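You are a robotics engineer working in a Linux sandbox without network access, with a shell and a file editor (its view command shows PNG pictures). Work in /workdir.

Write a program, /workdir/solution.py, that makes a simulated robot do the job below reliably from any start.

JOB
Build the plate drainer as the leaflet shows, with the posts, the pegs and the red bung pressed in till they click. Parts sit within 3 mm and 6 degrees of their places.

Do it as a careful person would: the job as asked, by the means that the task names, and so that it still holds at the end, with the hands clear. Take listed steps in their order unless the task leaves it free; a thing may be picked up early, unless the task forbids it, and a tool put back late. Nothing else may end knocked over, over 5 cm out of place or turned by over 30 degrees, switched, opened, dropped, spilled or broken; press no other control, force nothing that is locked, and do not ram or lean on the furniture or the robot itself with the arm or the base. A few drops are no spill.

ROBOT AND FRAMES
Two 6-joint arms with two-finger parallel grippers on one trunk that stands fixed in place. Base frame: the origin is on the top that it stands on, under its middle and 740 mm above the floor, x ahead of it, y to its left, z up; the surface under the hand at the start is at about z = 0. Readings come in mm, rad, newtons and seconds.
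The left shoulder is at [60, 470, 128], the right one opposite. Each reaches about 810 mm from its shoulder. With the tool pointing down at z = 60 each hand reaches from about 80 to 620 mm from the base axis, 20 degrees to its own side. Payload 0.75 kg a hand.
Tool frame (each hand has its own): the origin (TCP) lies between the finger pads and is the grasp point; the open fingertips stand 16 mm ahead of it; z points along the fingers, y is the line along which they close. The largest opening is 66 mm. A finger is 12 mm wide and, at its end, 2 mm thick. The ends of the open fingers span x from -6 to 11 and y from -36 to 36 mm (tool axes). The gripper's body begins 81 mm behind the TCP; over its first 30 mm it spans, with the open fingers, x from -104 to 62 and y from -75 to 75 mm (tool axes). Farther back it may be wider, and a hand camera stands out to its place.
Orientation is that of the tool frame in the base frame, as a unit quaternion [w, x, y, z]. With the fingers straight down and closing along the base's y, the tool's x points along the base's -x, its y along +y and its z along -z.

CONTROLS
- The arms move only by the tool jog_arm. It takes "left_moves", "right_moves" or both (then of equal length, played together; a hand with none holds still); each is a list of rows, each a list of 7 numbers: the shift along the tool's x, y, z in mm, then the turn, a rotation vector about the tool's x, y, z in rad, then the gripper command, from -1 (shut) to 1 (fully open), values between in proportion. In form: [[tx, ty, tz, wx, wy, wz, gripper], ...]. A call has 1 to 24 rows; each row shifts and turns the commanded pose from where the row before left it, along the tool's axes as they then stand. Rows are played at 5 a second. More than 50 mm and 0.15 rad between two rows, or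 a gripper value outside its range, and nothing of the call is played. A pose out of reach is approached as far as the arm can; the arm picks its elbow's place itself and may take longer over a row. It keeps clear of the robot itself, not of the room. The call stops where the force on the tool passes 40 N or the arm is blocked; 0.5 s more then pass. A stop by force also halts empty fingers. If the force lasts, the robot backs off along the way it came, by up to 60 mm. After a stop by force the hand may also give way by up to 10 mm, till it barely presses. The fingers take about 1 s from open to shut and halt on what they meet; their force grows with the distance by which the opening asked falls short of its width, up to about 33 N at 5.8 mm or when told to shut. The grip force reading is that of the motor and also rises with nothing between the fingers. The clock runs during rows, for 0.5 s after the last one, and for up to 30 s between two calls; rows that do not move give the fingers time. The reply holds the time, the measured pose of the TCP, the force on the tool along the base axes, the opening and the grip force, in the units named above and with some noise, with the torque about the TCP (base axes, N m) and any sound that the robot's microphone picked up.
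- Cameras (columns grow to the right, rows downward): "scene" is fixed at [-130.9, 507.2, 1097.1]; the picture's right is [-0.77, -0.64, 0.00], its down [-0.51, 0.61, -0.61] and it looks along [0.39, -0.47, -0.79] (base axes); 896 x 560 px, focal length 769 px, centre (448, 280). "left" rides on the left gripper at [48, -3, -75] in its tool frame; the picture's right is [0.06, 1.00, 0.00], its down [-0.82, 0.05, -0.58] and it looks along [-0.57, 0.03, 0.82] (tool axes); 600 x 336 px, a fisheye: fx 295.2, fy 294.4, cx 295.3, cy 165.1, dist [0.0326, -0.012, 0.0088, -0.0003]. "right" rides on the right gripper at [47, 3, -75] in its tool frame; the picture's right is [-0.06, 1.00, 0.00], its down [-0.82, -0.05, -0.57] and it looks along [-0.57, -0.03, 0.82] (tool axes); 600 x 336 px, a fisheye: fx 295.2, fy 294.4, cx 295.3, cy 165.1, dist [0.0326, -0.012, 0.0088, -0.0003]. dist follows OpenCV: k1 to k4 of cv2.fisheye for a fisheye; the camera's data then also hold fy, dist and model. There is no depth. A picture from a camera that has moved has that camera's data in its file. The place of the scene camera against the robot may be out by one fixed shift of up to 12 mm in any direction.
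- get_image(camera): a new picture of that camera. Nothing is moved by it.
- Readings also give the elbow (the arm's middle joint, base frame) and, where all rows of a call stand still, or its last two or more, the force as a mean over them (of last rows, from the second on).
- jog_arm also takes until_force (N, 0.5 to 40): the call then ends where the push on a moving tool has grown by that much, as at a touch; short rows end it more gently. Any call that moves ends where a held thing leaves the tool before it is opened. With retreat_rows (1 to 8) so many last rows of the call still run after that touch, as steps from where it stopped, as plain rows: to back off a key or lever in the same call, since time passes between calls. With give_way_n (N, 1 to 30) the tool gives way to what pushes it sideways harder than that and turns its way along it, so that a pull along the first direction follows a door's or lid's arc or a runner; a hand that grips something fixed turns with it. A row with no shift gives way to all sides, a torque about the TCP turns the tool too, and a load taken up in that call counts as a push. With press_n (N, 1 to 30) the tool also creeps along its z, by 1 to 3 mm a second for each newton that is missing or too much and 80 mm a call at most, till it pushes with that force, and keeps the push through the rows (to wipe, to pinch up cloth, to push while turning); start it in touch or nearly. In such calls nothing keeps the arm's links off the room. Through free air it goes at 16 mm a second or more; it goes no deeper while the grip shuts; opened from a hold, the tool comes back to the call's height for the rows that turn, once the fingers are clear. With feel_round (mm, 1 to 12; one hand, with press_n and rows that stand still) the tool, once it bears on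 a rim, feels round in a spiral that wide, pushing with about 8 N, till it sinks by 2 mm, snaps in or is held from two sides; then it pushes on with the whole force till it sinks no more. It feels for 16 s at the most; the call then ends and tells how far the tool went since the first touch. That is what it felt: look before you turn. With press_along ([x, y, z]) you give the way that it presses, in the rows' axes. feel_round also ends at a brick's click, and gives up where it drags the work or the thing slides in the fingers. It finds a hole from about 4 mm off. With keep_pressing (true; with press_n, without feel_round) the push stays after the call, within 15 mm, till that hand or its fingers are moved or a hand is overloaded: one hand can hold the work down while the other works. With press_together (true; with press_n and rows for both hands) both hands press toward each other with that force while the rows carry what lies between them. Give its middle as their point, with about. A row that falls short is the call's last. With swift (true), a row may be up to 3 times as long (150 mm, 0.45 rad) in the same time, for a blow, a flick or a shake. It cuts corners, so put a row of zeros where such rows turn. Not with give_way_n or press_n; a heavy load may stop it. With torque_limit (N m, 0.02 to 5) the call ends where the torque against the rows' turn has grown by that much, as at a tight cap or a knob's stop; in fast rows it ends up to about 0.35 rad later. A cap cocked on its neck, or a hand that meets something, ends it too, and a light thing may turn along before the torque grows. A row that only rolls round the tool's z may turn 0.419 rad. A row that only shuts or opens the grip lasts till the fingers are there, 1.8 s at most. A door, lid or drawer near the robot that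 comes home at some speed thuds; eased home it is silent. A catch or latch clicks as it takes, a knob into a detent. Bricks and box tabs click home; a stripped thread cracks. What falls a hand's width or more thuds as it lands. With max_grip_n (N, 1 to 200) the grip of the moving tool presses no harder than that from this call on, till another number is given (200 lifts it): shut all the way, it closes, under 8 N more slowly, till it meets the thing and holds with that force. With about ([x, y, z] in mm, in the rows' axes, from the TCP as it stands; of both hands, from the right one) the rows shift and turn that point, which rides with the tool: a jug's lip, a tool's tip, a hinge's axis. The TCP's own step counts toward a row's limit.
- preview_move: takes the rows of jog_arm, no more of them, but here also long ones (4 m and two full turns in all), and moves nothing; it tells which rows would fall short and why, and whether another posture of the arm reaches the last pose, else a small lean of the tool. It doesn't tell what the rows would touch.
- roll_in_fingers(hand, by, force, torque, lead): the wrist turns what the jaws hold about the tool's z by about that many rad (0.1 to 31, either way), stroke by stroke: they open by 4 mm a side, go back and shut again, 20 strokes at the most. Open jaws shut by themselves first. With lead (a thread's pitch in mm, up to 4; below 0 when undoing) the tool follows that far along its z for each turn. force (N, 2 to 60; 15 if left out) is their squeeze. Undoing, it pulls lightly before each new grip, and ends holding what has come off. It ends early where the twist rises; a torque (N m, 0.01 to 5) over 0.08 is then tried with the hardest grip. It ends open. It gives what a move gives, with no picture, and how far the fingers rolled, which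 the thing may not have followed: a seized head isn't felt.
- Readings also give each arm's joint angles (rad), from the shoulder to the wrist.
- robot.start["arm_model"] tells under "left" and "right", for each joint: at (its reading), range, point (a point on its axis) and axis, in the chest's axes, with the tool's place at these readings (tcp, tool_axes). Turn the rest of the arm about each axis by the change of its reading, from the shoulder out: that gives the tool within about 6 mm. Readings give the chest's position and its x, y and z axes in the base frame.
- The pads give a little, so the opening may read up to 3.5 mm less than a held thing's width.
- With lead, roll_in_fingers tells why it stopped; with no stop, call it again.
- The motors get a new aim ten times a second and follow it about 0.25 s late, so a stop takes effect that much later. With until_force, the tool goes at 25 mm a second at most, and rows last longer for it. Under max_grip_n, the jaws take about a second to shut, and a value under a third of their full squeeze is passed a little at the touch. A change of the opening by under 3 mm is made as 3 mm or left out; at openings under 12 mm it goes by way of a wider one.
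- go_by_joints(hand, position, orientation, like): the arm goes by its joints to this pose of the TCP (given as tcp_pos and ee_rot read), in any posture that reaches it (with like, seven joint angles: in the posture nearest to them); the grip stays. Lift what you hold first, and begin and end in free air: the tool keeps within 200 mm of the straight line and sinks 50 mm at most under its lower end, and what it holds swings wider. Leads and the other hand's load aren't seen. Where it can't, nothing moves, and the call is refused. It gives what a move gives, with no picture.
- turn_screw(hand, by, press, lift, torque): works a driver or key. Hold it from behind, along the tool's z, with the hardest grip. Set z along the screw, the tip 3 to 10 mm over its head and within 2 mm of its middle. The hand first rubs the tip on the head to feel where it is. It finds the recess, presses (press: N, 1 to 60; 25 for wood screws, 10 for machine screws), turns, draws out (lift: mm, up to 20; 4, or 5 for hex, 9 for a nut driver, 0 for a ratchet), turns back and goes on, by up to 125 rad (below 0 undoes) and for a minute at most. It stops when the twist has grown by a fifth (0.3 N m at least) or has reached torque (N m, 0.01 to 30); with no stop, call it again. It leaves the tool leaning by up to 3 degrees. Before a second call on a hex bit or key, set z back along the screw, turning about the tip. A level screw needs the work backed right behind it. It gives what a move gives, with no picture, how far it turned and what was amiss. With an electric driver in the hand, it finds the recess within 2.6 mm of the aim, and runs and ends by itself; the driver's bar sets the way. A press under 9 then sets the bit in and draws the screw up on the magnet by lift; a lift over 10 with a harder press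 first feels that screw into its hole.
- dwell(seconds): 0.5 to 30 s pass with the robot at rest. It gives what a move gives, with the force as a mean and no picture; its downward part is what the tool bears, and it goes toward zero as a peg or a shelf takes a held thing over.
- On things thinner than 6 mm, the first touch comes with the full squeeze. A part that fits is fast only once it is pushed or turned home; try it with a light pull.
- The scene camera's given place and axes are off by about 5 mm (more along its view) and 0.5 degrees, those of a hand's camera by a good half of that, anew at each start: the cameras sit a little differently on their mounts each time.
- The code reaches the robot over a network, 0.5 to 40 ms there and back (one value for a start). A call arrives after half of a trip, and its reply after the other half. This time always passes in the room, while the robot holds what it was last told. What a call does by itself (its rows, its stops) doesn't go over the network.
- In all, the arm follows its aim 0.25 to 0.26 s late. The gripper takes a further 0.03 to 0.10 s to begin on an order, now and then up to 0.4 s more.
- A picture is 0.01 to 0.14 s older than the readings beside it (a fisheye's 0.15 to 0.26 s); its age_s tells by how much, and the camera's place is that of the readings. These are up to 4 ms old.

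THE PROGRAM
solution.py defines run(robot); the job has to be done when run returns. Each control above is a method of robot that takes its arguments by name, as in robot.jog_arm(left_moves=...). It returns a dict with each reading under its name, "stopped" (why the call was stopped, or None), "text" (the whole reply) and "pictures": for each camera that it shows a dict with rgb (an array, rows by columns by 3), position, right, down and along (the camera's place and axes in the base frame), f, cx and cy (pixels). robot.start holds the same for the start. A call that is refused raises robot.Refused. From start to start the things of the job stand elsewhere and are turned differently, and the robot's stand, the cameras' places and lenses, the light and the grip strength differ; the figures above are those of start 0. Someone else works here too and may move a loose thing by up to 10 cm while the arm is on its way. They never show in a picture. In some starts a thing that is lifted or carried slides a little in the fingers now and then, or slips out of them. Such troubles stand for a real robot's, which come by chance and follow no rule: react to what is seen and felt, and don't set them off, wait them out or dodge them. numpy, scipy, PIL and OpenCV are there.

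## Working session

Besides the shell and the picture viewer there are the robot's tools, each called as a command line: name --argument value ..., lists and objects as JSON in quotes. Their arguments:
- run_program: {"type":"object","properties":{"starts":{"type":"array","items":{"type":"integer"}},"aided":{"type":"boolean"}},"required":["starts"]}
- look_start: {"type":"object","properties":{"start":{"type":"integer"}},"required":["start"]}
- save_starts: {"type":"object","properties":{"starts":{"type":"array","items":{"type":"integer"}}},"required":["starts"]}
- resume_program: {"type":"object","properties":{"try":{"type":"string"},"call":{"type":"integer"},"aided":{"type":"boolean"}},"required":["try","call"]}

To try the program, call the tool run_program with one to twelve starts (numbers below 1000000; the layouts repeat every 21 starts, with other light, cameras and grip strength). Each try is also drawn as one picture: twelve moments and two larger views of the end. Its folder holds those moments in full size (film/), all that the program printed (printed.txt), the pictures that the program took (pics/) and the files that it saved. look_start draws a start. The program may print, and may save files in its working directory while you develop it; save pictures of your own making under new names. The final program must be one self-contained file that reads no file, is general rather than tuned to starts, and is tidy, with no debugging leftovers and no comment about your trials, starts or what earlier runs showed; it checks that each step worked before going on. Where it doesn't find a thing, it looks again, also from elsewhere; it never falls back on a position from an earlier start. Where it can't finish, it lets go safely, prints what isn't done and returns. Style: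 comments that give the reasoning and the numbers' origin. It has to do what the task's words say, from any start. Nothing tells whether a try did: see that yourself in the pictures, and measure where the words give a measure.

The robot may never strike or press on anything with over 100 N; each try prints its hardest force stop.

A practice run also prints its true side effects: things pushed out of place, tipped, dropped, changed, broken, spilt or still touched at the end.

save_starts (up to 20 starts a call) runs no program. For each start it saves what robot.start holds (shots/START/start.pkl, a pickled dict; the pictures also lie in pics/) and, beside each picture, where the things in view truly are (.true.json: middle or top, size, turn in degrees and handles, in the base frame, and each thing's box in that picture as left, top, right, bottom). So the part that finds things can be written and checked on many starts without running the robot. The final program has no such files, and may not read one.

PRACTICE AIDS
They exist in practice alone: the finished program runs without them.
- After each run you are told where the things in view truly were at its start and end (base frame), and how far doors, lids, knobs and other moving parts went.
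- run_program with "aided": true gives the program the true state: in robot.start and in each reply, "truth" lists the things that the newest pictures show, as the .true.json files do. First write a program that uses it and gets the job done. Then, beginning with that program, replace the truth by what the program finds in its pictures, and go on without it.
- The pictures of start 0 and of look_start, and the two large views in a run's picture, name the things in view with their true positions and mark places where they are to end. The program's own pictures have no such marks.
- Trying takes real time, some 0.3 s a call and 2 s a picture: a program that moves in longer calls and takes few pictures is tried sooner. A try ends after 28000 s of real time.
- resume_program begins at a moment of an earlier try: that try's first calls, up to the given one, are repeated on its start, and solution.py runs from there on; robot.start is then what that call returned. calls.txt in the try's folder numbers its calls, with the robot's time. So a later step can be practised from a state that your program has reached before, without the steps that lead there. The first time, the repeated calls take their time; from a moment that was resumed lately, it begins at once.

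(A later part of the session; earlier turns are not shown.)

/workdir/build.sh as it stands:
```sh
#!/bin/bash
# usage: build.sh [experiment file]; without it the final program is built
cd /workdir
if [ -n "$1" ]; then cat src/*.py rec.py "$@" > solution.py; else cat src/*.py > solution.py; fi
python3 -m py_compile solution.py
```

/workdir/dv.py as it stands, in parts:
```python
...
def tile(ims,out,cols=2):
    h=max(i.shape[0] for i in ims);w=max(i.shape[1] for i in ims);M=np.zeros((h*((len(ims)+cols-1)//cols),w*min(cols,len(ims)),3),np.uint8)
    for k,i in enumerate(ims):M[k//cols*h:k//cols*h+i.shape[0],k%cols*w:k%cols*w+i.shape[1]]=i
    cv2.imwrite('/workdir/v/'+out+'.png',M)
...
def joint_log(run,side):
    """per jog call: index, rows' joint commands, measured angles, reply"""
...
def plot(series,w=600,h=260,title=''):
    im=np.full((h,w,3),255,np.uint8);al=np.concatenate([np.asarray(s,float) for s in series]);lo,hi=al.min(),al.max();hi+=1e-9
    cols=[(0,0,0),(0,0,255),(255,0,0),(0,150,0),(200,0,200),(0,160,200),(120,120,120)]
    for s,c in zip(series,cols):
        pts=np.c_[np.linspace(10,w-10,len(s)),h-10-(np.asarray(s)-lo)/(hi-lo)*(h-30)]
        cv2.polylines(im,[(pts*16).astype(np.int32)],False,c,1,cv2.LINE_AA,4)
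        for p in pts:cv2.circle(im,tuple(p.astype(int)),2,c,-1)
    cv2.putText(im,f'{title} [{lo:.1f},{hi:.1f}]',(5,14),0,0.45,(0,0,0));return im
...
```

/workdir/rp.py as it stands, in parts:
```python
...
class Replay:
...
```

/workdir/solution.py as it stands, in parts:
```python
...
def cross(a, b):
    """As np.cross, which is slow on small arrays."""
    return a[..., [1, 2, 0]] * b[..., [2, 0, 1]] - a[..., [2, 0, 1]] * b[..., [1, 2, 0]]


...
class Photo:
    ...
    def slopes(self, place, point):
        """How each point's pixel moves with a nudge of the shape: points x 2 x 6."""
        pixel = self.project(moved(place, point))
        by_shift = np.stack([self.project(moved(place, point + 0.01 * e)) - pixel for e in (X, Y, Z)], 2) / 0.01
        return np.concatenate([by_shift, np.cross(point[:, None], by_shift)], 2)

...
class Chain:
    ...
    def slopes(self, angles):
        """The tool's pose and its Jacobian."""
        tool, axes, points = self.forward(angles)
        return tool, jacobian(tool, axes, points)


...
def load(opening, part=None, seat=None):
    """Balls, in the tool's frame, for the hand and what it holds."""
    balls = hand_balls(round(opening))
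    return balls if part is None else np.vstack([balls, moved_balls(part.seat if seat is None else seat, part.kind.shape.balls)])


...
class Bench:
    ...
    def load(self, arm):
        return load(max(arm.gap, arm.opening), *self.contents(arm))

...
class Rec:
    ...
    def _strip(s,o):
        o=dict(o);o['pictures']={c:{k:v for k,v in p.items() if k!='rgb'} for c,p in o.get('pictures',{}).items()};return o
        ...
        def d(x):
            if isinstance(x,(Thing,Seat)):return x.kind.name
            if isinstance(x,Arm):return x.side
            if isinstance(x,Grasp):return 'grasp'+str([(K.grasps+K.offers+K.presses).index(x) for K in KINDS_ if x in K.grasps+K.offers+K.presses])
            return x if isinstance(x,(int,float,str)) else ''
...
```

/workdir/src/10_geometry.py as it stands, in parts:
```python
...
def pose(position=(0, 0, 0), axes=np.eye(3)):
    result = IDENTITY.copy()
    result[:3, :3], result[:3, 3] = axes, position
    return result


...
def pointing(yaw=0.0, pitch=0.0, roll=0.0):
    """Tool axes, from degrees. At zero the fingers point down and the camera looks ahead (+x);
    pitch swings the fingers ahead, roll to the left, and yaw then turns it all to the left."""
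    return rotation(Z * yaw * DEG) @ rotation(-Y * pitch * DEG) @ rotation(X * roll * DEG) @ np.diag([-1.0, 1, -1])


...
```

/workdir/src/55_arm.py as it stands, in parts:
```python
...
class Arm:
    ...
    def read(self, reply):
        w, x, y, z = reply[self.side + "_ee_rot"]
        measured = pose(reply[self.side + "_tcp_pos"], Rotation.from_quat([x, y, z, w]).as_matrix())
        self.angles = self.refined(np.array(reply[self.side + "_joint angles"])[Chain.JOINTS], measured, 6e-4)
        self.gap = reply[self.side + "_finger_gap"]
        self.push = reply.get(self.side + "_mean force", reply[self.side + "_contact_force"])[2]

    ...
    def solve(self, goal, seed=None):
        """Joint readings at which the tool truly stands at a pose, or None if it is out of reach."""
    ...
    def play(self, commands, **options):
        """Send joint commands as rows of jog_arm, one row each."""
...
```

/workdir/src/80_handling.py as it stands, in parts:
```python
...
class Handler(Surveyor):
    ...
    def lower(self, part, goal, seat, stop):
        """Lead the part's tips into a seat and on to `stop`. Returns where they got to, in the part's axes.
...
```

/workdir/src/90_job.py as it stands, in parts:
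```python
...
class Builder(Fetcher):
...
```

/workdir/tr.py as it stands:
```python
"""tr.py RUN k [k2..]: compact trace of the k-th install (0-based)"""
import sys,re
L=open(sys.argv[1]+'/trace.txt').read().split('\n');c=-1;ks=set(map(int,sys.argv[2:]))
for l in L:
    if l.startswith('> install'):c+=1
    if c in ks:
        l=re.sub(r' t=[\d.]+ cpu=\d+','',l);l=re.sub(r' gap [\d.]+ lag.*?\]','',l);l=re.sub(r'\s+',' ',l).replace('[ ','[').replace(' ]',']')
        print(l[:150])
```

```bash
cd /workdir; cat > lw.py <<'EOF'
"""lw.py RUNS: statistics of lower()"""
import glob,re,sys,numpy as np,collections
def lowers(run):
    L=open(run+'/trace.txt').read().split('\n');out=[];cur=None;inp=False;att=0
    for l in L:
        if l.startswith('> fit'):att=0;fit=True
        if l.startswith('> set_down'):fit=False
        m=re.match(r'> lower (long rail|short rail|\w+)',l)
        if m:att+=1;cur=dict(kind=m.group(1),steps=[],att=att,run=run,fit=fit,ok=False);out.append(cur);inp=False;continue
        if l.startswith('< fit') and out:out[-1]['ok']=True
        if cur is None:continue
        if l.startswith('> press'):cur['steps'].append(('P',))
        if l.startswith(('< lower','!  lower')):cur=None;continue
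        m=re.match(r'    (\d+) \[(.*?)\] F \[(.*?)\]',l)
        if m:cur['steps'].append((int(m.group(1)),np.array(m.group(2).split(),float),np.array(m.group(3).split(),float)))
    return out
if __name__=='__main__':
    A=[x for r in sys.argv[1:] for x in lowers(r) if x['fit'] and not('start83' in r and x['kind']=='long rail' and x['att']>1)]
    S=collections.defaultdict(lambda:np.zeros(6,int))
    for x in A:
        p=any(s[0]=='P' for s in x['steps'])
        S[x['kind']]+=[x['att']==1,x['att']==1 and x['ok'],x['att']>1,x['att']>1 and x['ok'],p,p and x['ok']]
    print('first, ok, later, ok, pressed, ok')
    for k,v in S.items():print(k,v)
EOF
python3 lw.py runs/015_* runs/013_start6[679] runs/013_start70
cat > e.py <<'EOF'
from lw import *
for r in sorted(glob.glob('runs/015_*')):
    for x in lowers(r):
        if x['kind']=='hoop' and (not x['ok'] or any(s[0]=='P' for s in x['steps'])):
            st=x['steps'];txt=[];inp=False
            k=next((i for i,s in enumerate(st) if s[0]!='P' and s[1][2]<2.2),0)
            for s in st[k:k+9]:
                if s[0]=='P':txt.append('P');continue
                txt.append('(%.1f %.1f %.1f|%.0f)'%(*s[1][:3],s[2][2]))
            print(r[-2:],x['att'],'OK' if x['ok'] else '--',*txt)
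EOF
python3 e.py
```

```text
first, ok, later, ok, pressed, ok
bung [16 15  1  1  4  4]
hoop [97 83 35 13 25  3]
peg [32 27  6  5 20 17]
caddy [18 14  5  4 11  9]
divider [17 10 18  6  6  0]
post [64 64  0  0  2  2]
long rail [29 28  0  0  5  5]
short rail [25 23  0  0  1  1]
72 1 -- (-1.6 0.3 0.3|6) (-2.5 0.4 0.3|10) P (-0.1 0.4 -0.1|12) (0.2 1.3 -0.3|6) (-0.0 0.6 -0.2|-2)
72 2 -- (0.5 2.1 0.2|1) (-0.7 1.5 -0.0|5) (-6.8 1.6 -0.5|13) P (0.3 0.3 0.1|1)
73 1 -- (0.5 0.9 1.4|3) (-0.9 -0.3 1.3|2) (-0.6 -0.9 0.6|2) (1.3 -1.5 0.2|7) P (-0.4 -0.9 -2.2|10) (-0.6 -1.0 -2.3|13) (-0.8 -0.1 -2.2|3) (0.9 -0.5 -2.0|6)
73 2 -- (0.5 -0.9 0.8|1) (0.7 -0.9 0.6|6) P (-0.3 -1.3 -3.2|9) (-0.3 -1.1 -3.1|5) (4.6 -1.0 -3.3|11) P (0.5 1.8 -0.0|3)
73 3 -- (0.6 -0.7 0.3|5) (1.3 -1.2 -0.0|6) P (-1.1 -1.3 -2.7|10) (-0.5 -0.0 -2.6|5) (2.6 -2.1 -5.0|9) P (2.5 -2.7 -1.5|9) (3.7 -5.4 -2.3|12)
73 4 OK (1.6 -1.6 0.2|7) P (-3.0 -3.3 -8.9|2) (-2.0 0.9 -16.2|4) (0.1 0.3 -19.9|5) (1.2 -0.5 -24.7|6)
73 1 -- (-0.1 -0.0 1.3|4) (-1.5 0.3 0.7|6) (-3.6 1.2 0.5|9) P (0.0 0.7 -0.2|16) (-0.2 -0.2 0.2|-0)
73 2 -- (-0.9 0.4 0.9|6) (-1.7 -0.1 0.4|6) P (0.3 1.0 0.1|14) (0.4 1.1 0.3|1)
73 3 -- (-0.9 -0.1 0.9|5) (-1.2 0.3 0.9|6) (-3.6 1.1 0.6|9) P (0.0 0.0 -0.0|13) (0.7 -0.6 0.1|2)
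74 1 -- (-0.4 -0.5 1.3|4) (0.4 -0.9 -1.0|7) P (0.4 -0.5 -0.6|10) (0.9 -0.7 -0.9|14) (1.2 -0.8 -0.8|2)
74 2 -- (-0.1 0.2 0.1|0) (1.0 -1.0 -0.7|6) P (0.1 -0.5 -0.5|10) (0.5 -1.9 -0.2|12) (0.6 -0.8 -0.5|6)
74 3 -- (0.3 -0.4 -0.1|1) (0.1 -0.2 -0.1|3) (1.6 -1.8 -1.1|7) P (0.6 -1.1 -0.5|11) (1.0 -0.5 -0.6|5)
74 1 OK (1.0 -0.1 1.6|4) (-0.3 -0.9 0.9|-1) (-0.3 0.1 0.1|3) (-0.3 1.3 -1.2|6) P (-1.1 -2.7 -6.5|3) (0.8 0.5 -13.8|4) (0.1 0.6 -19.0|6) (-1.6 0.7 -24.1|8)
76 1 -- (-0.5 -1.8 0.7|2) (-0.5 -1.0 0.2|-0) (-0.6 -0.1 -0.8|3) (0.0 -0.1 -3.1|4) (-0.3 -0.0 -8.9|4) (0.1 -0.1 -15.4|3) (-0.7 -0.3 -20.2|7) P (-2.2 1.4 -1.8|12)
76 2 -- (1.5 -0.1 1.8|1) (0.2 0.7 3.6|-2) (-0.8 0.7 3.2|1) (-0.7 0.1 2.6|2) (0.9 0.4 0.6|2) (-0.4 0.4 -0.7|4) (-0.1 -0.6 -3.6|4) (0.3 -1.0 -9.3|3) (-0.5 -0.7 -14.8|4)
76 3 -- (-3.6 0.2 1.7|8) P (-1.1 0.1 -1.4|14) (-0.3 1.2 -0.2|2)
79 1 -- (-0.4 2.1 -0.4|1) (0.5 1.1 -0.6|2) (1.5 -1.2 -0.9|5) (6.2 -2.7 -2.2|13) P (0.4 0.9 0.8|-0)
79 2 -- (-1.3 -1.0 1.5|-0) (-1.4 -0.9 1.2|0) (0.4 -1.2 -1.4|-2) (0.3 -1.2 -1.8|6) (3.2 -4.3 -4.0|9) P (2.4 -2.9 -1.3|11) (2.5 -1.8 -1.3|5) (-0.1 -8.0 -6.4|13)
79 3 -- (0.1 -0.3 0.3|3) (0.6 -0.4 -0.5|6) P (-1.6 0.4 -0.7|10) (-4.1 2.3 -2.2|14) (-4.9 4.7 -2.9|3) (7.8 4.1 -3.5|12) P (1.5 1.2 0.7|2)
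79 4 OK (0.5 1.1 1.3|0) (2.0 -0.6 0.3|2) (-1.3 -0.9 -4.3|1) (2.9 -0.3 -6.5|6) P (-3.7 -3.7 -14.3|2) (-0.7 -1.4 -26.3|6)
79 1 -- (-0.7 -1.5 1.7|2) (-0.5 -1.0 1.2|3) (-0.9 0.4 0.2|5) (-1.8 0.4 -0.7|6) P (-0.2 0.5 -0.3|12) (0.3 -0.8 0.6|3)
79 2 -- (0.6 0.5 0.6|4) (-0.6 0.8 0.4|6) P (-3.1 2.7 -2.5|9) (-1.7 2.2 -1.8|4) (-3.5 -0.9 -1.3|7) P (-2.4 1.5 -1.9|11) (-1.0 0.8 -0.6|4)
80 1 -- (0.4 1.0 2.1|-1) (0.3 1.2 0.4|-3) (1.5 -0.8 -1.2|2) (1.0 -0.1 -1.9|5) (-0.3 0.5 -11.3|1) (0.3 0.2 -14.7|4) (0.3 0.1 -20.4|4) (1.4 0.0 -24.3|9)
80 2 -- (-0.3 0.5 1.8|-2) (1.0 0.1 -0.3|2) (1.0 0.8 -1.7|3) (0.9 0.6 -6.8|4) (0.6 0.7 -14.2|2) (0.7 0.4 -19.2|3) (0.4 0.6 -24.0|8)
82 1 -- (0.6 -1.2 1.3|3) (1.2 0.4 -1.3|4) (0.9 0.3 -1.9|7) P (0.2 0.1 -0.0|12) (1.2 0.9 0.5|3)
82 2 -- (0.2 0.8 2.1|-1) (0.1 -0.8 1.8|2) (-0.1 -0.8 0.2|3) (-0.1 -1.0 -0.7|4) (0.3 -4.5 -4.3|5) (-1.9 -8.8 -7.4|12) P (-0.1 2.1 -0.3|4)
83 1 -- (1.3 -1.2 0.7|0) (0.5 -0.5 1.4|1) (-0.2 0.2 0.3|2) (-1.3 2.3 -0.5|5) (-4.5 2.1 -1.0|11) P (0.0 0.2 0.3|2)
```

```bash
cd /workdir; python3 tr.py runs/015_start76 6 | grep -v "^ [0-9]" | sed -n 8,50p; python3 tr.py runs/015_start80 1 | grep -v "^ [0-9]" | sed -n 8,50p
```

```text
> watch hoop #278
< watch [1.46 0.97 0.78 -1.17 1.05 1.56]
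 [280] l base n=400 s=0.65 [-0.2 -1. -0.6] [-0.1 -0.1 0.1] 
 [281] r base n=237 s=0.72 [0.2 0.8 -0.2] [0. 0. -0.3] 
 [280] l hoop n=92 s=0.58 [2.3 1.1 1.] [1.2 -1.2 -1.7] 
 [281] r hoop n=81 s=0.32 [0.1 0.1 0.4] [0.2 -0.2 -0.1] REJECTED
> lower hoop hoop -1.5 #282
> press right 11.5 2.5 #294
< lower [-0.77 -0.3 3.92]
> press right 12 3.215293849665069 #296
> shows_in hoop hoop 4 #299
 [299] l base n=395 s=0.65 [0.1 -0.4 -0.2] [-0.1 -0.1 0.] 
 [299] l hoop n=74 s=0.67 [-1.6 0. 0.3] [-0. 1.3 -0.6] 
< shows_in False
 [302] l base n=410 s=0.66 [0. -0. -0.2] [-0.1 -0.1 -0.1] 
 [303] r base n=241 s=0.72 [-0.2 1. 0.1] [0. 0. -0.2] 
 [302] l hoop n=89 s=0.63 [1.8 0.6 0.6] [1.4 -0.5 -2.] 
 [303] r hoop n=84 s=0.39 [-0.5 -2.1 0.4] [0. 0. 0.] REJECTED
> lower hoop hoop -1.5 #304
> press right 11.5 2.5 #316
< lower [-6.2 -2.71 2.67]
> press right 12 1.967930687598684 #319
> shows_in hoop hoop 4 #321
 [321] l base n=390 s=0.66 [-0. -0.4 -0.4] [-0.1 -0.1 0.] 
 [321] l hoop n=73 s=0.75 [2.5 1.4 -0.] [0.6 -1.7 -0.7] 
< shows_in False
 [324] l base n=403 s=0.64 [0.2 -0.1 -0.3] [-0.1 -0. 0.] 
 [325] r base n=235 s=0.70 [-0.3 0.7 0.1] [0. 0. -0.2] 
 [324] l hoop n=96 s=0.60 [-1.5 -1.5 -0.3] [-0.6 0.9 0.2] 
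 [325] r hoop n=83 s=0.35 [-0.6 -0.3 0.4] [-0. 0.1 -0.1] REJECTED
> lower hoop hoop -1.5 #326
> press right 13.6 2.5 #333
< lower [-3.25 0.23 25.45]
> watch hoop #336
< watch [1.31 0.59 1.06 -0.5 0.93 0.83]
 [338] l base n=528 s=0.65 [0.2 0. -0.] [-0. 0. -0.] 
 [339] r base n=246 s=0.67 [-0. 0.3 0.] [-0. 0. -0.] 
 [338] l hoop n=92 s=0.68 [2.5 -1. -0.8] [0.3 -1.5 -1.] 
 [339] r hoop n=85 s=0.51 [-0.8 -1.2 0.3] [-0.5 0.5 0.2] 
 [342] l base n=529 s=0.67 [-0. -0.1 -0.1] [-0. 0. 0.] 
 [343] r base n=242 s=0.70 [0. 0.1 -0.1] [-0. 0. -0.1] 
 [342] l hoop n=86 s=0.64 [1.3 0.7 -0.4] [0.4 -0.9 -0.7] 
 [343] r hoop n=85 s=0.44 [-0.6 -0.7 0.1] [-0.5 0.5 0.1] REJECTED
> watch hoop #104
< watch [0.58 0.74 0.73 0.75 1.65 -1.39]
 [106] l base n=799 s=0.61 [0.9 1.8 0.6] [-0.1 -0.1 0.2] 
 [107] r base n=487 s=0.81 [0.4 -0.9 0.3] [-0.1 -0.1 -0.2] 
 [106] l hoop n=131 s=0.72 [-1.7 0.1 -0.6] [0.4 0.8 0.] 
 [107] r hoop n=81 s=0.74 [0.5 -0.5 -0.] [-0.4 -0.3 0.8] 
> lower hoop hoop -1.5 #108
< lower [1.69 0. -0.29]
> press right 12 -0.99364630348973 #122
> shows_in hoop hoop 4 #123
 [123] l base n=632 s=0.60 [-0.1 0.9 0.2] [-0. -0. 0.1] 
 [123] l hoop n=108 s=0.68 [1.3 -0.6 0.5] [0.1 -1. 0.2] 
< shows_in False
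 [126] l base n=790 s=0.62 [-0.1 -0.1 -0.] [-0.1 0. 0.] 
 [127] r base n=470 s=0.80 [0.1 -0.9 0.2] [-0.1 -0.1 -0.2] 
 [126] l hoop n=130 s=0.68 [-2.7 1.8 -0.3] [0.7 1.5 0.] 
 [127] r hoop n=82 s=0.73 [0.2 -0.1 -0.] [-0.1 -0. 0.2] 
> lower hoop hoop -1.5 #128
< lower [0.44 0.63 -0.12]
> press right 12 -0.8174021128501578 #139
> shows_in hoop hoop 4 #140
 [140] l base n=632 s=0.60 [-0.2 0.6 0.1] [-0. -0. 0.1] 
 [140] l hoop n=107 s=0.65 [-0.1 -0.4 0.3] [0.1 -0.1 0.1] 
< shows_in False
 [143] l base n=783 s=0.61 [-0.2 -0.6 -0.1] [-0. 0. -0.] 
 [144] r base n=457 s=0.80 [0.2 -0.3 0.3] [-0.1 -0.1 -0.1] 
 [143] l hoop n=130 s=0.72 [-2.2 2.1 -0.5] [0.7 1.3 0.1] 
 [144] r hoop n=82 s=0.73 [0.7 -0.5 0.] [-0.3 -0.4 0.1] 
> lower hoop hoop -1.5 #145
< lower [0.47 0.6 0.16]
> press right 12 -0.5379148119291741 #155
> shows_in hoop hoop 4 #156
 [156] l base n=639 s=0.60 [-0.2 0.2 0.1] [-0. -0. 0.] 
 [156] l hoop n=103 s=0.69 [0.9 0.3 0.4] [0.2 -0.7 0.1] 
< shows_in True
< fit False
> inspect hoop hoop #159
 [159] l base n=758 s=0.60 [-0.1 0.1 -0.] [-0. -0. -0.] 
 [160] r base n=541 s=0.76 [0.3 -0.5 0.2] [-0.1 -0.1 -0.1] 
 [159] l hoop n=116 s=0.67 [0.3 0.8 -0.7] [0.3 -0.3 -0.4] 
 [160] r hoop n=104 s=0.72 [-0.1 -0.3 -0.] [0.1 -0. 0.1] 
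< inspect (np.float64(0.28369003892480466), np.float64(-0.42945321069408704), np.float64(0.0032368697404498038))
```

```bash
cd /workdir; python3 ov.py w=590 c=170,0,430,170 runs/015_start79 d=0 192 d=1 192 d=0 193 204 d=1 204 d=0 207 runs/015_start80 d=0 123 d=1 123 126
```

```text
(no output)
```

View /workdir/v/a.png

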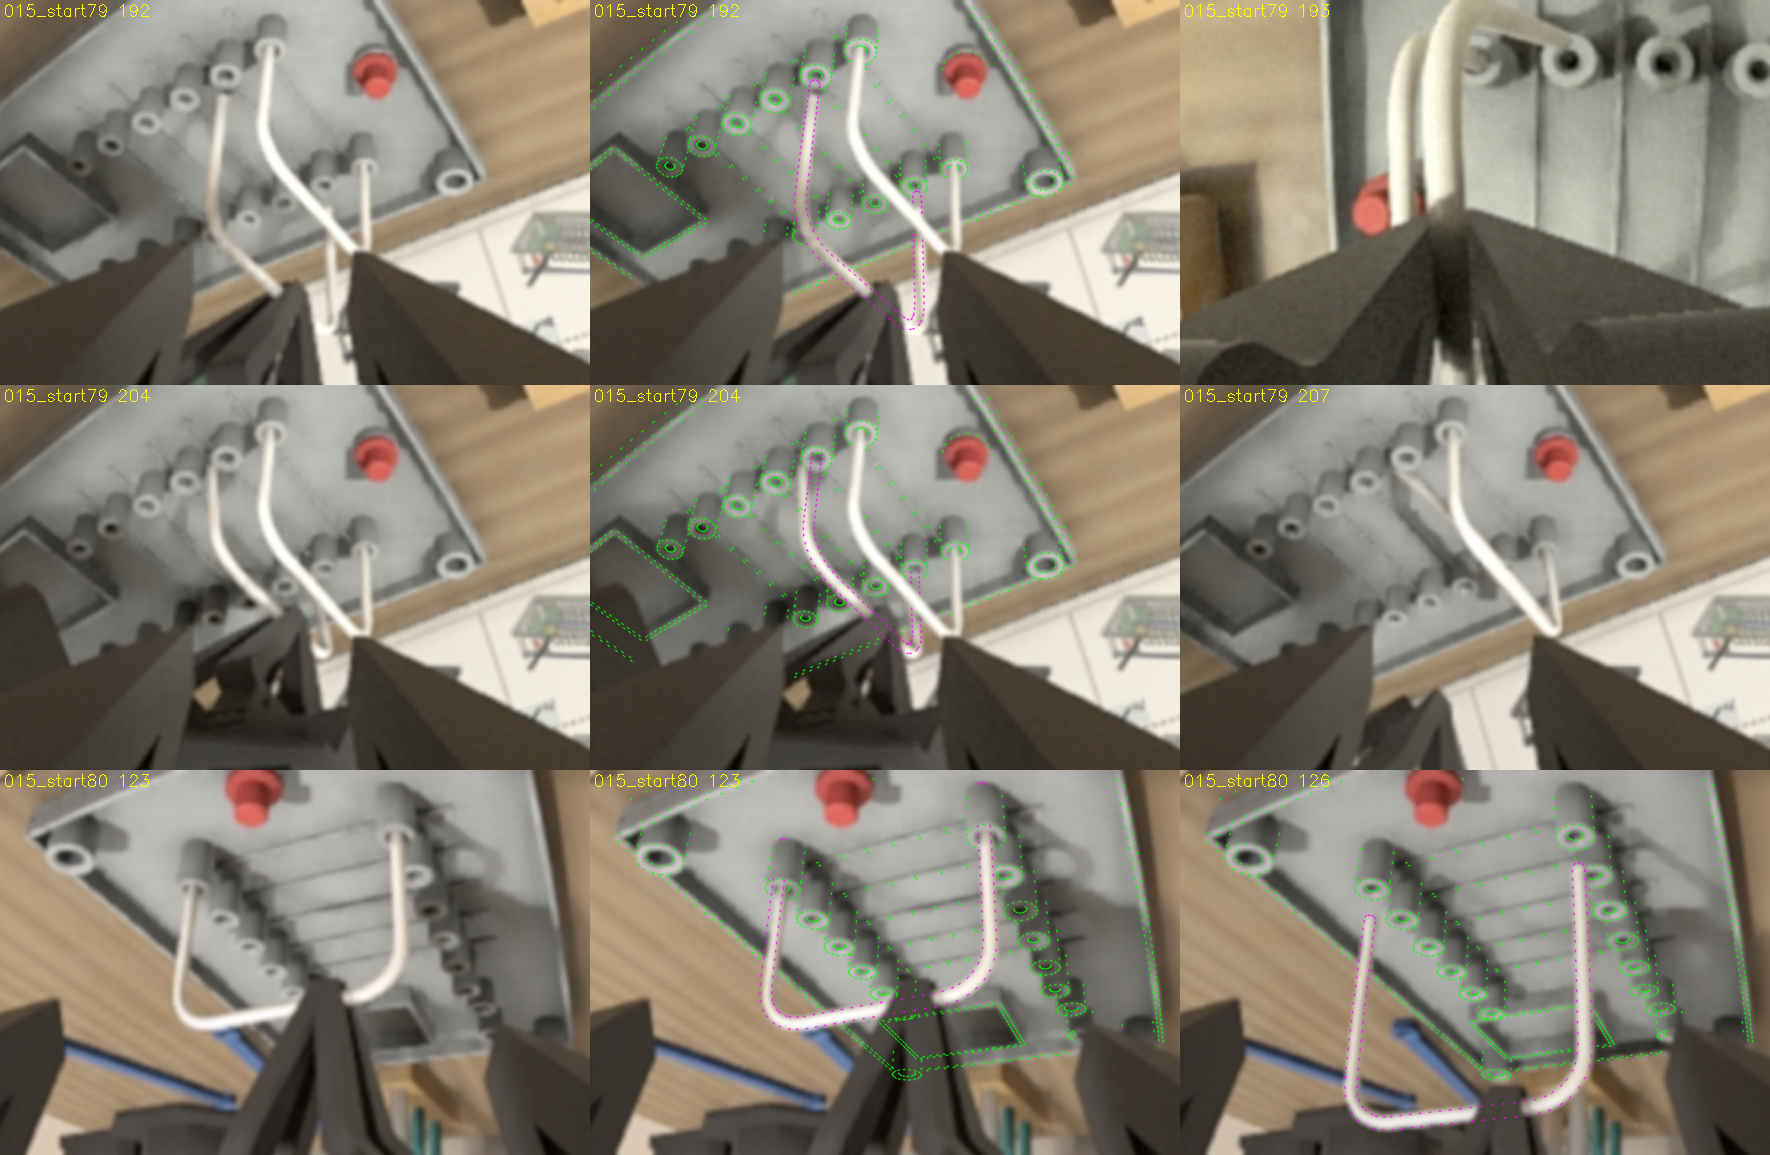

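```bash
cd /workdir; cat > rq.py <<'EOF'
from rp import *
run=os.path.abspath(sys.argv[1]);ns={'__name__':'sol'};exec(open(run+'/solution.py').read(),ns)
A=ns['Arm'];cr,fo=A.creep,A.follow;D=[];pts=[None]
def creep(a,goal,points):
    pts[0]=points
    try:cr(a,goal,points)
    finally:pts[0]=None
def follow(a,path,speed=200.):
    q,w,c,p=a.angles.copy(),a.way.copy(),a.command.copy(),a.push;fo(a,path,speed)
    pl=a.place;J=a.chain.slopes(a.angles+a.errors[6:12])[1]
    lev=None if pts[0] is None else ns['moved'](pl,pts[0]).mean(0)-pl[:3,3]
    D.append(dict(side=a.side,q=q,way=w,c=c,goal=path[-1],q2=a.angles.copy(),c2=a.command.copy(),p=p,p2=a.push,n=len(a.robot.log)-1,tips=pts[0] is not None and pts[0] is not ns['Handler'].PADS,
      J=None if lev is None else J[:3]+np.cross(J[3:].T,lev).T,rows=len(a.robot.log[-1][1][a.side+'_moves'])))
A.creep,A.follow=creep,follow
def hook(i):
    if i>int(sys.argv[2]):raise Done
os.makedirs('/tmp/rp%d'%os.getpid());os.chdir('/tmp/rp%d'%os.getpid())
ns['Rec'].__getattr__=lambda s,n:(lambda **k:(lambda o:(s.log.append((n,k,s._strip(o))),o)[1])(getattr(s._r,n)(**k)))
ns['snap']=lambda *a:None
try:ns['run'](Replay(run,hook))
except Done:pass
pickle.dump(D,open(run+'/steps.pkl','wb'))
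EOF
for s in 72 73 74 79 77 82; do echo $s; done | xargs -P2 -I{} python3 rq.py runs/015_start{} 760 | tail -12
cat > e.py <<'EOF'
import pickle,glob,numpy as np
np.set_printoptions(suppress=True,linewidth=200,precision=2)
D=[d for f in glob.glob('runs/015*/steps.pkl') for d in pickle.load(open(f,'rb')) if d['J'] is not None and d['p']<5 and d['p2']<5]
print(len(D))
ask=np.array([d['goal']-d['q'] for d in D])*1e3;got=np.array([d['q2']-d['q'] for d in D])*1e3;way=np.array([d['way'] for d in D]);J=np.array([d['J'] for d in D]);T=np.array([d['tips'] for d in D])
err=got-ask
print('lateral mm by joint',np.sqrt(((np.hypot(J[T,0],J[T,1])*err[T]/1e3)**2).mean(0)),'vertical',np.sqrt(((J[T,2]*err[T]/1e3)**2).mean(0)))
e=np.einsum('nij,nj->ni',J[T],err[T]/1e3);print('total',np.sqrt((e**2).mean(0)))
for j in range(6):
    print('joint',j)
    for name,m in(('same',ask[:,j]*way[:,j]>0),('rev ',ask[:,j]*way[:,j]<0)):
        s=''
        for lo,hi in((0,.6),(.6,1.5),(1.5,3),(3,5),(5,8),(8,14),(14,50)):
            k=m&(abs(ask[:,j])>=lo)&(abs(ask[:,j])<hi)
            if k.sum()>8:x=(err[:,j]*np.sign(ask[:,j]))[k];s+=f' [{lo}-{hi}] n{k.sum()} {x.mean():+.1f}±{x.std():.1f}'
        print('  ',name,s)
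EOF
python3 e.py
```

```text
Fitting a hoop: the hoop is out of reach.
Fitting a hoop: the hoop is out of reach.
Fitting a hoop: the hoop is out of reach.
Fitting a hoop: the hoop is out of reach.
SKIP hoop Trouble('the hoop is out of reach')
real 47 rss 188 cpu 45
real 52 rss 188 cpu 51
Fitting a bung: the bung did not come between the fingers.
real 56 rss 184 cpu 55
Fitting a divider: the base is not where it was seen.
Fitting a divider: the base is not where it was seen.
real 59 rss 184 cpu 58
1617
lateral mm by joint [0.7  0.17 1.24 0.71 1.05 0.16] vertical [0.   0.94 1.25 0.2  0.16 0.02]
total [0.73 0.71 1.08]
joint 0
   same  [0-0.6] n209 -0.0±1.0 [0.6-1.5] n182 -0.1±1.2 [1.5-3] n138 -0.4±1.6 [3-5] n78 -0.7±1.9 [5-8] n47 -0.8±1.6 [8-14] n26 -1.3±2.3 [14-50] n9 +0.7±2.1
   rev   [0-0.6] n247 -0.5±1.0 [0.6-1.5] n315 -0.2±1.4 [1.5-3] n241 -0.9±1.7 [3-5] n78 -1.3±2.1 [5-8] n29 -0.2±3.0 [8-14] n14 +0.2±2.6
joint 1
   same  [0-0.6] n78 +0.5±1.3 [0.6-1.5] n120 +1.0±1.7 [1.5-3] n183 +0.3±2.0 [3-5] n204 +0.1±2.2 [5-8] n197 +0.3±2.6 [8-14] n224 +0.1±2.6 [14-50] n108 +0.4±3.3
   rev   [0-0.6] n445 -0.7±1.2 [8-14] n51 -0.1±3.7
joint 2
   same  [0-0.6] n35 +0.5±2.6 [0.6-1.5] n50 +0.9±2.0 [1.5-3] n113 +0.3±3.1 [3-5] n193 -0.7±3.0 [5-8] n288 -0.2±3.9 [8-14] n411 -0.4±3.8 [14-50] n228 -0.5±5.2
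   rev   [0-0.6] n35 -0.6±2.2 [0.6-1.5] n39 +1.2±4.3 [1.5-3] n40 +0.0±3.3 [3-5] n50 -0.1±3.3 [5-8] n47 +0.1±5.1 [8-14] n39 -2.1±5.2 [14-50] n47 -3.3±5.4
joint 3
   same  [0-0.6] n130 +0.1±1.9 [0.6-1.5] n159 +0.1±2.0 [1.5-3] n193 +0.0±2.7 [3-5] n189 -0.5±3.0 [5-8] n142 -0.2±3.6 [8-14] n85 -0.8±4.3 [14-50] n28 -0.9±4.2
   rev   [0-0.6] n104 -0.1±1.9 [0.6-1.5] n175 -0.1±2.1 [1.5-3] n179 -0.4±2.6 [3-5] n135 -0.6±3.2 [5-8] n51 -1.3±3.6 [8-14] n27 -2.9±4.0 [14-50] n19 -4.0±3.6
joint 4
   same  [0-0.6] n18 +0.9±3.6 [0.6-1.5] n38 +0.8±2.4 [1.5-3] n83 +0.1±3.2 [3-5] n157 -0.3±3.3 [5-8] n243 -0.3±3.9 [8-14] n406 -0.3±4.3 [14-50] n443 -0.3±4.0
   rev   [0-0.6] n16 +0.4±2.8 [0.6-1.5] n22 +0.2±3.1 [1.5-3] n36 +0.1±3.4 [3-5] n39 -1.3±3.5 [5-8] n32 -0.0±4.3 [8-14] n34 +0.3±4.3 [14-50] n50 -1.2±4.8
joint 5
   same  [0-0.6] n88 +0.1±2.5 [0.6-1.5] n123 +1.0±3.0 [1.5-3] n177 +0.5±3.2 [3-5] n177 +0.2±3.7 [5-8] n153 -0.1±4.0 [8-14] n143 +0.5±4.9 [14-50] n72 +0.6±4.8
   rev   [0-0.6] n88 -0.9±2.4 [0.6-1.5] n169 +0.0±2.5 [1.5-3] n174 -0.2±3.0 [3-5] n137 -1.5±3.5 [5-8] n81 -1.1±4.1 [8-14] n19 -1.8±3.8 [14-50] n14 -3.3±3.7
```

```bash
cd /workdir; cat > e.py <<'EOF'
from dv import *
run='runs/015_start73'
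L=joint_log(run,'right');S={d['n']:d for d in pickle.load(open(run+'/steps.pkl','rb'))}
ims=[]
lag=np.array([c[-1]-q for i,c,q,o,k in L])*1e3
for j in range(6):ims.append(plot([lag[:,j]],900,200,f'lag {j}'))
tile(ims,'a',2)
for m,(i,c,q,o,k) in enumerate(L):
    if 137<=i<=150 or 172<=i<=186:print(i,len(c),'dcmd',((c[-1]-L[m-1][1][-1])*1e3).round(1),'dq',((q-L[m-1][2])*1e3).round(1),'lag',lag[m].round(1))
EOF
python3 e.py
```

```text
137 9 dcmd [-355.8 -220.5  416.2   68.1  -80.7 -348.2] dq [-356.1 -258.7  418.8   74.5  -85.4 -353.5] lag [ 0.7  6.7 -0.1  3.9 -1.2 -1.5]
139 2 dcmd [0. 0. 0. 0. 0. 0.] dq [-0.2  0.7  0.9 -0.1 -0.6 -0.2] lag [ 0.9  6.  -1.   4.  -0.6 -1.3]
142 2 dcmd [  4.4   8.3  -9.1  -4.9  -7.4 -16.1] dq [  0.2   8.8  -0.5  -0.   -3.  -15.1] lag [ 5.1  5.5 -9.6 -0.9 -4.9 -2.3]
143 2 dcmd [  1.2   3.1  18.2  -1.7 -10.7  -1.9] dq [-0.1  3.9  0.5  0.1 -8.6 -7.3] lag [ 6.4  4.7  8.1 -2.7 -7.   3. ]
144 2 dcmd [ 1.2  1.3  9.3 -1.5 -8.5  5.3] dq [  3.5   0.8  10.8  -1.5 -12.4   5.9] lag [ 4.1  5.3  6.6 -2.6 -3.1  2.4]
145 2 dcmd [-4.2  1.1  5.9 -0.6 -5.  -6.1] dq [-0.1  0.   8.7 -0.5 -6.7  1.5] lag [ 0.   6.4  3.8 -2.7 -1.4 -5.2]
146 2 dcmd [-0.6  1.2  2.2 -0.  -2.8 -4. ] dq [-0.   3.2 -0.  -8.4 -0.1 -3.6] lag [-0.6  4.4  6.   5.6 -4.1 -5.6]
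147 2 dcmd [-0.3  0.   1.6  5.7 -2.5 -1.4] dq [-0.2  3.   0.5  3.7  0.2  0.1] lag [-0.7  1.3  7.1  7.7 -6.8 -7.1]
148 2 dcmd [ -0.   -0.1 -12.5   1.8  -0.   -0.5] dq [-0.   0.5 -2.1  1.8 -0.2 -0.1] lag [-0.7  0.8 -3.3  7.7 -6.6 -7.6]
149 2 dcmd [ 0.   0.1 17.6  1.8 -7.9 -3.1] dq [ 0.  -0.3  4.8  4.5 -6.9 -3.5] lag [-0.7  1.1  9.6  5.  -7.6 -7.1]
150 2 dcmd [-0.7  0.1  8.1 -3.  -8.8 -2.8] dq [ -1.2  -0.3   9.4   0.1 -10.5  -3.5] lag [-0.2  1.4  8.2  1.9 -5.9 -6.5]
172 2 dcmd [0. 0. 0. 0. 0. 0.] dq [ 0.6  1.4  1.8  0.5 -0.2 -0.1] lag [  4.9   4.5  11.6   2.4 -12.1  -2.5]
175 2 dcmd [ 11.4  15.5   4.1 -27.9 -16.8  -4.6] dq [ 12.1  14.6   3.1 -24.7 -15.6  -3.6] lag [  4.3   5.4  12.5  -0.8 -13.2  -3.5]
176 2 dcmd [ -3.6   4.4   8.4  -3.3 -12.4   4.1] dq [ -0.1   5.    8.7  -8.  -14.4   4.1] lag [  0.8   4.9  12.3   3.9 -11.2  -3.4]
177 2 dcmd [ 0.   1.7  5.9  5.2 -7.2 -6.7] dq [-1.9  2.1  5.   4.6 -5.4 -4.2] lag [  2.7   4.5  13.2   4.5 -12.9  -5.9]
178 2 dcmd [ 3.4  1.2  5.3  0.  -6.9 -2. ] dq [  2.3  -0.1  13.1  -0.1 -14.7  -6.4] lag [ 3.8  5.8  5.4  4.6 -5.1 -1.5]
179 2 dcmd [-4.2  3.1  4.7  1.6 -7.4  2.9] dq [-0.4  3.6 -0.1 -0.1 -0.3  6.3] lag [ -0.    5.2  10.2   6.3 -12.2  -4.9]
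180 2 dcmd [ 0.   2.3  4.3  0.6 -7.3 -7.4] dq [  0.5   0.8   5.9   0.2 -13.7  -0.8] lag [ -0.5   6.8   8.6   6.6  -5.7 -11.5]
181 2 dcmd [-0.4  2.2  4.5  1.2 -3.8 -4.9] dq [ 0.2  1.9  4.6 -0.1 -1.9 -7.5] lag [-1.1  7.1  8.6  7.9 -7.6 -8.9]
182 2 dcmd [ -0.3   6.9  10.9   2.3 -15.9  -3.8] dq [ -3.2   4.3  13.5   5.6 -17.2 -10.1] lag [ 1.8  9.7  6.   4.7 -6.3 -2.6]
183 2 dcmd [  4.8   7.3  11.1   0.  -17.1   1.9] dq [  0.    6.3  13.8   1.6 -20.9  -3.3] lag [ 6.6 10.6  3.3  3.1 -2.5  2.6]
184 2 dcmd [  1.4   7.2  10.    0.  -15.2  -6. ] dq [  1.2   8.9  10.8   1.8 -15.9  -5.3] lag [ 6.7  8.9  2.6  1.3 -1.8  1.9]
185 2 dcmd [  0.5   4.    7.3   0.  -11.4   2.6] dq [ 1.1  3.5  3.7 -1.7 -6.9  0.5] lag [ 6.   9.4  6.1  3.  -6.4  3.9]
```

View /workdir/v/a.png

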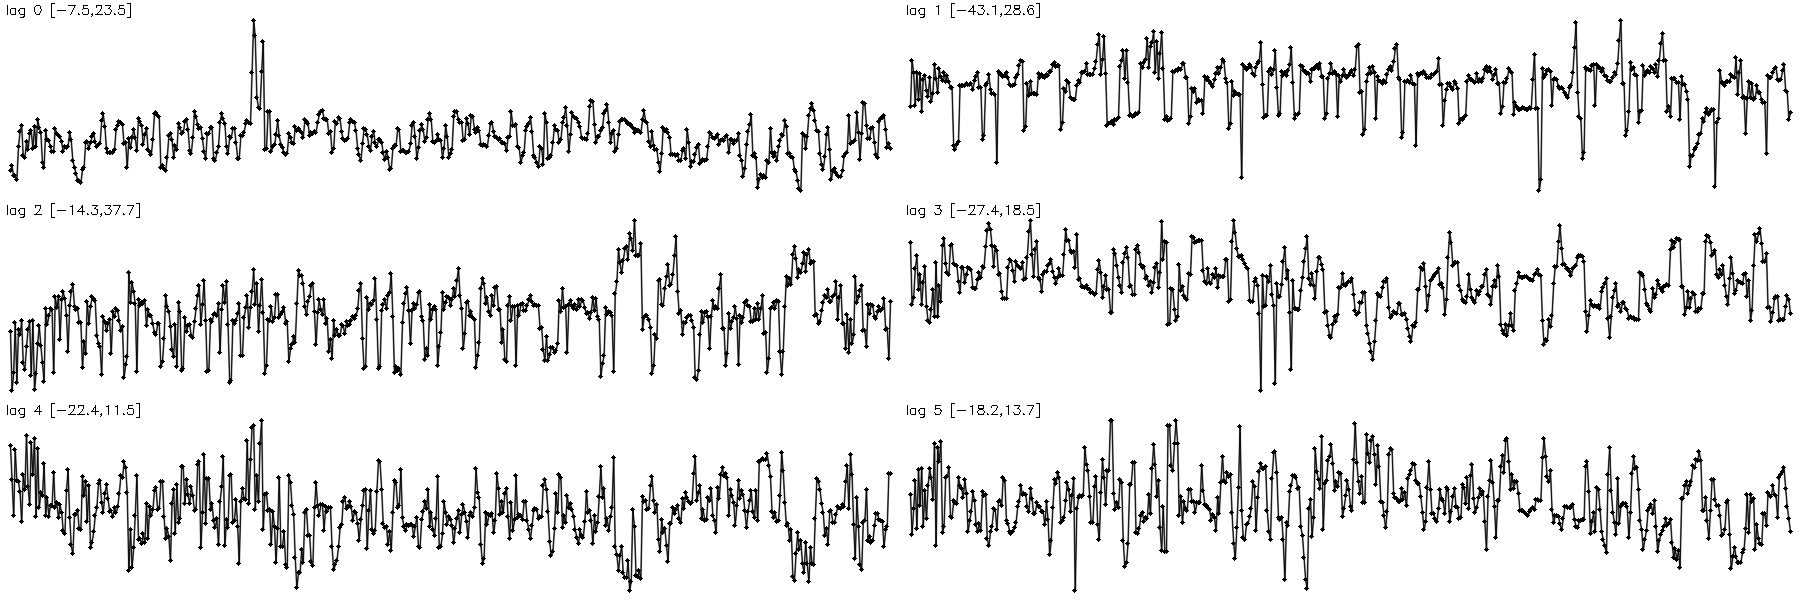

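```bash
cd /workdir; cat > e.py <<'EOF'
from dv import *
ims=[]
for run in('runs/015_start73','runs/015_start74'):
  L=joint_log(run,'right')
  Q=np.array([q for i,c,q,o,k in L])*1e3;C=np.array([c[-1] for i,c,q,o,k in L])*1e3;F=np.array([o['right_contact_force'][2] for i,c,q,o,k in L])
  f=np.arange(0.002,0.7,0.00004)
  for j in range(6):
    dc=np.diff(C[:,j]);m=np.r_[False,(abs(np.diff(Q[:,j]))>1)&(F[1:]<5)]
    lag=(C-Q)[m,j];w=np.sign(np.r_[0,np.diff(Q[:,j])])[m];A=np.c_[w*0+1,w];r=lag-A@np.linalg.lstsq(A,lag,rcond=None)[0];r=np.clip(r,-8,8);r/=r.std()
    out=[]
    for name,x,y in(('rest',Q[m,j],1+0*r),('lag(q)',Q[m,j],r),('lag(c)',C[m,j],r)):
        p=abs(np.exp(2j*np.pi*f[:,None]*x)@y)**2/len(x);p[f<0.02]=0;b=p.argmax();out.append(f'{name} P={1/f[b]:.3f} pow={p[b]:.0f}')
    print(run[-2:],j,m.sum(),*out)
EOF
python3 e.py
```

```text
73 0 229 rest P=44.484 pow=18 lag(q) P=39.370 pow=9 lag(c) P=1.498 pow=9
73 1 331 rest P=1.746 pow=21 lag(q) P=1.744 pow=13 lag(c) P=2.608 pow=11
73 2 378 rest P=1.745 pow=30 lag(q) P=2.345 pow=10 lag(c) P=2.283 pow=8
73 3 273 rest P=1.746 pow=42 lag(q) P=42.373 pow=16 lag(c) P=47.985 pow=12
73 4 394 rest P=1.745 pow=68 lag(q) P=1.605 pow=8 lag(c) P=4.472 pow=7
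73 5 322 rest P=1.745 pow=79 lag(q) P=1.692 pow=12 lag(c) P=41.322 pow=10
74 0 221 rest P=44.964 pow=22 lag(q) P=28.441 pow=13 lag(c) P=45.372 pow=10
74 1 331 rest P=1.745 pow=14 lag(q) P=1.934 pow=10 lag(c) P=1.855 pow=11
74 2 402 rest P=1.745 pow=23 lag(q) P=1.701 pow=8 lag(c) P=1.546 pow=12
74 3 275 rest P=1.746 pow=52 lag(q) P=45.788 pow=20 lag(c) P=37.313 pow=15
74 4 406 rest P=1.745 pow=54 lag(q) P=1.513 pow=9 lag(c) P=4.781 pow=8
74 5 302 rest P=1.745 pow=71 lag(q) P=28.313 pow=14 lag(c) P=41.946 pow=12
```

```bash
cd /workdir; cat > x3.py <<'EOF'
def _run(robot):
    B=Builder(robot);a=B.right;D=[];rng=np.random.default_rng(1)
    def step(dq,tag,rows=None):
        q=a.angles.copy();w=a.way.copy()
        if rows is None:a.follow([q+dq],50)
        else:a.play(rows)
        D.append((tag,dq,a.angles-q,w))
    for pos,ang in(((380,-150,200),(0,0,30)),((340,-230,200),(40,20,-20))):
        q0=a.solve(pose(pos,pointing(*ang)));a.follow([q0])
        for rep in range(5):
            for k in range(2):step(rng.normal(size=6)*.006+np.eye(6)[1]*.006,'all')
            for k in range(3):step(np.eye(6)[1]*.007,f'sh{k}')
            a.follow([q0-np.eye(6)[1]*.02]);a.follow([q0])
        for j in(0,2,3,4):
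            for k in range(8):step(np.eye(6)[j]*.003*(1 if k%4<2 else -1),f'j{j}')
    pickle.dump(D,open('D.pkl','wb'))
EOF
cat > x3b.py <<'EOF'
EOF
./build.sh x3.py
```

```text
(no output)
```

run_program --starts '[0]' --aided true

```text
start 0: the program ran to its end; ended at 132 s after 136 calls; force stops 0; side effects: none; picture: runs/016_start0/film.png
truly, at the start (base frame, mm): drainer base middle [411.0, -190.0, 16.0], turned -86.0 degrees; plate hoop middle [358.0, 160.0, 52.0], turned -92.0 degrees; plate hoop middle [357.0, 130.0, 52.0], turned -92.0 degrees; plate hoop middle [356.0, 100.0, 52.0], turned -92.0 degrees; plate hoop middle [355.0, 70.0, 52.0], turned -92.0 degrees; plate hoop middle [354.0, 40.0, 52.0], turned -92.0 degrees; plate hoop middle [353.0, 10.0, 52.0], turned -92.0 degrees; spoon caddy middle [456.0, -456.0, 43.0], turned -56.0 degrees; caddy divider middle [359.0, 190.0, 81.0], turned -2.0 degrees; long rail middle [153.0, -71.0, 5.0], turned 76.0 degrees; short rail middle [383.0, 251.0, 5.0], turned -6.0 degrees; long rail middle [226.0, -340.0, 5.0], turned -90.0 degrees; short rail middle [476.0, 90.0, 5.0], turned -91.0 degrees; drain bung middle [625.0, 110.0, 13.0], turned -159.0 degrees; corner post middle [279.0, -411.0, 60.0], turned -65.0 degrees; corner post middle [298.0, -452.0, 60.0], turned -65.0 degrees
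truly, at the end (base frame, mm): drainer base middle [411.0, -190.0, 16.0], turned -86.0 degrees; plate hoop middle [358.0, 160.0, 52.0], turned -92.0 degrees; plate hoop middle [357.0, 130.0, 52.0], turned -92.0 degrees; plate hoop middle [356.0, 100.0, 52.0], turned -92.0 degrees; plate hoop middle [355.0, 70.0, 52.0], turned -92.0 degrees; plate hoop middle [354.0, 40.0, 52.0], turned -92.0 degrees; plate hoop middle [353.0, 10.0, 52.0], turned -92.0 degrees; spoon caddy middle [456.0, -456.0, 43.0], turned -56.0 degrees; caddy divider middle [359.0, 190.0, 81.0], turned -2.0 degrees; long rail middle [153.0, -71.0, 5.0], turned 76.0 degrees; short rail middle [383.0, 251.0, 5.0], turned -6.0 degrees; long rail middle [226.0, -340.0, 5.0], turned -90.0 degrees; short rail middle [476.0, 90.0, 5.0], turned -91.0 degrees; drain bung middle [625.0, 110.0, 13.0], turned -159.0 degrees; corner post middle [279.0, -411.0, 60.0], turned -65.0 degrees; corner post middle [298.0, -452.0, 60.0], turned -65.0 degrees
real 178 rss 94 cpu 1
```

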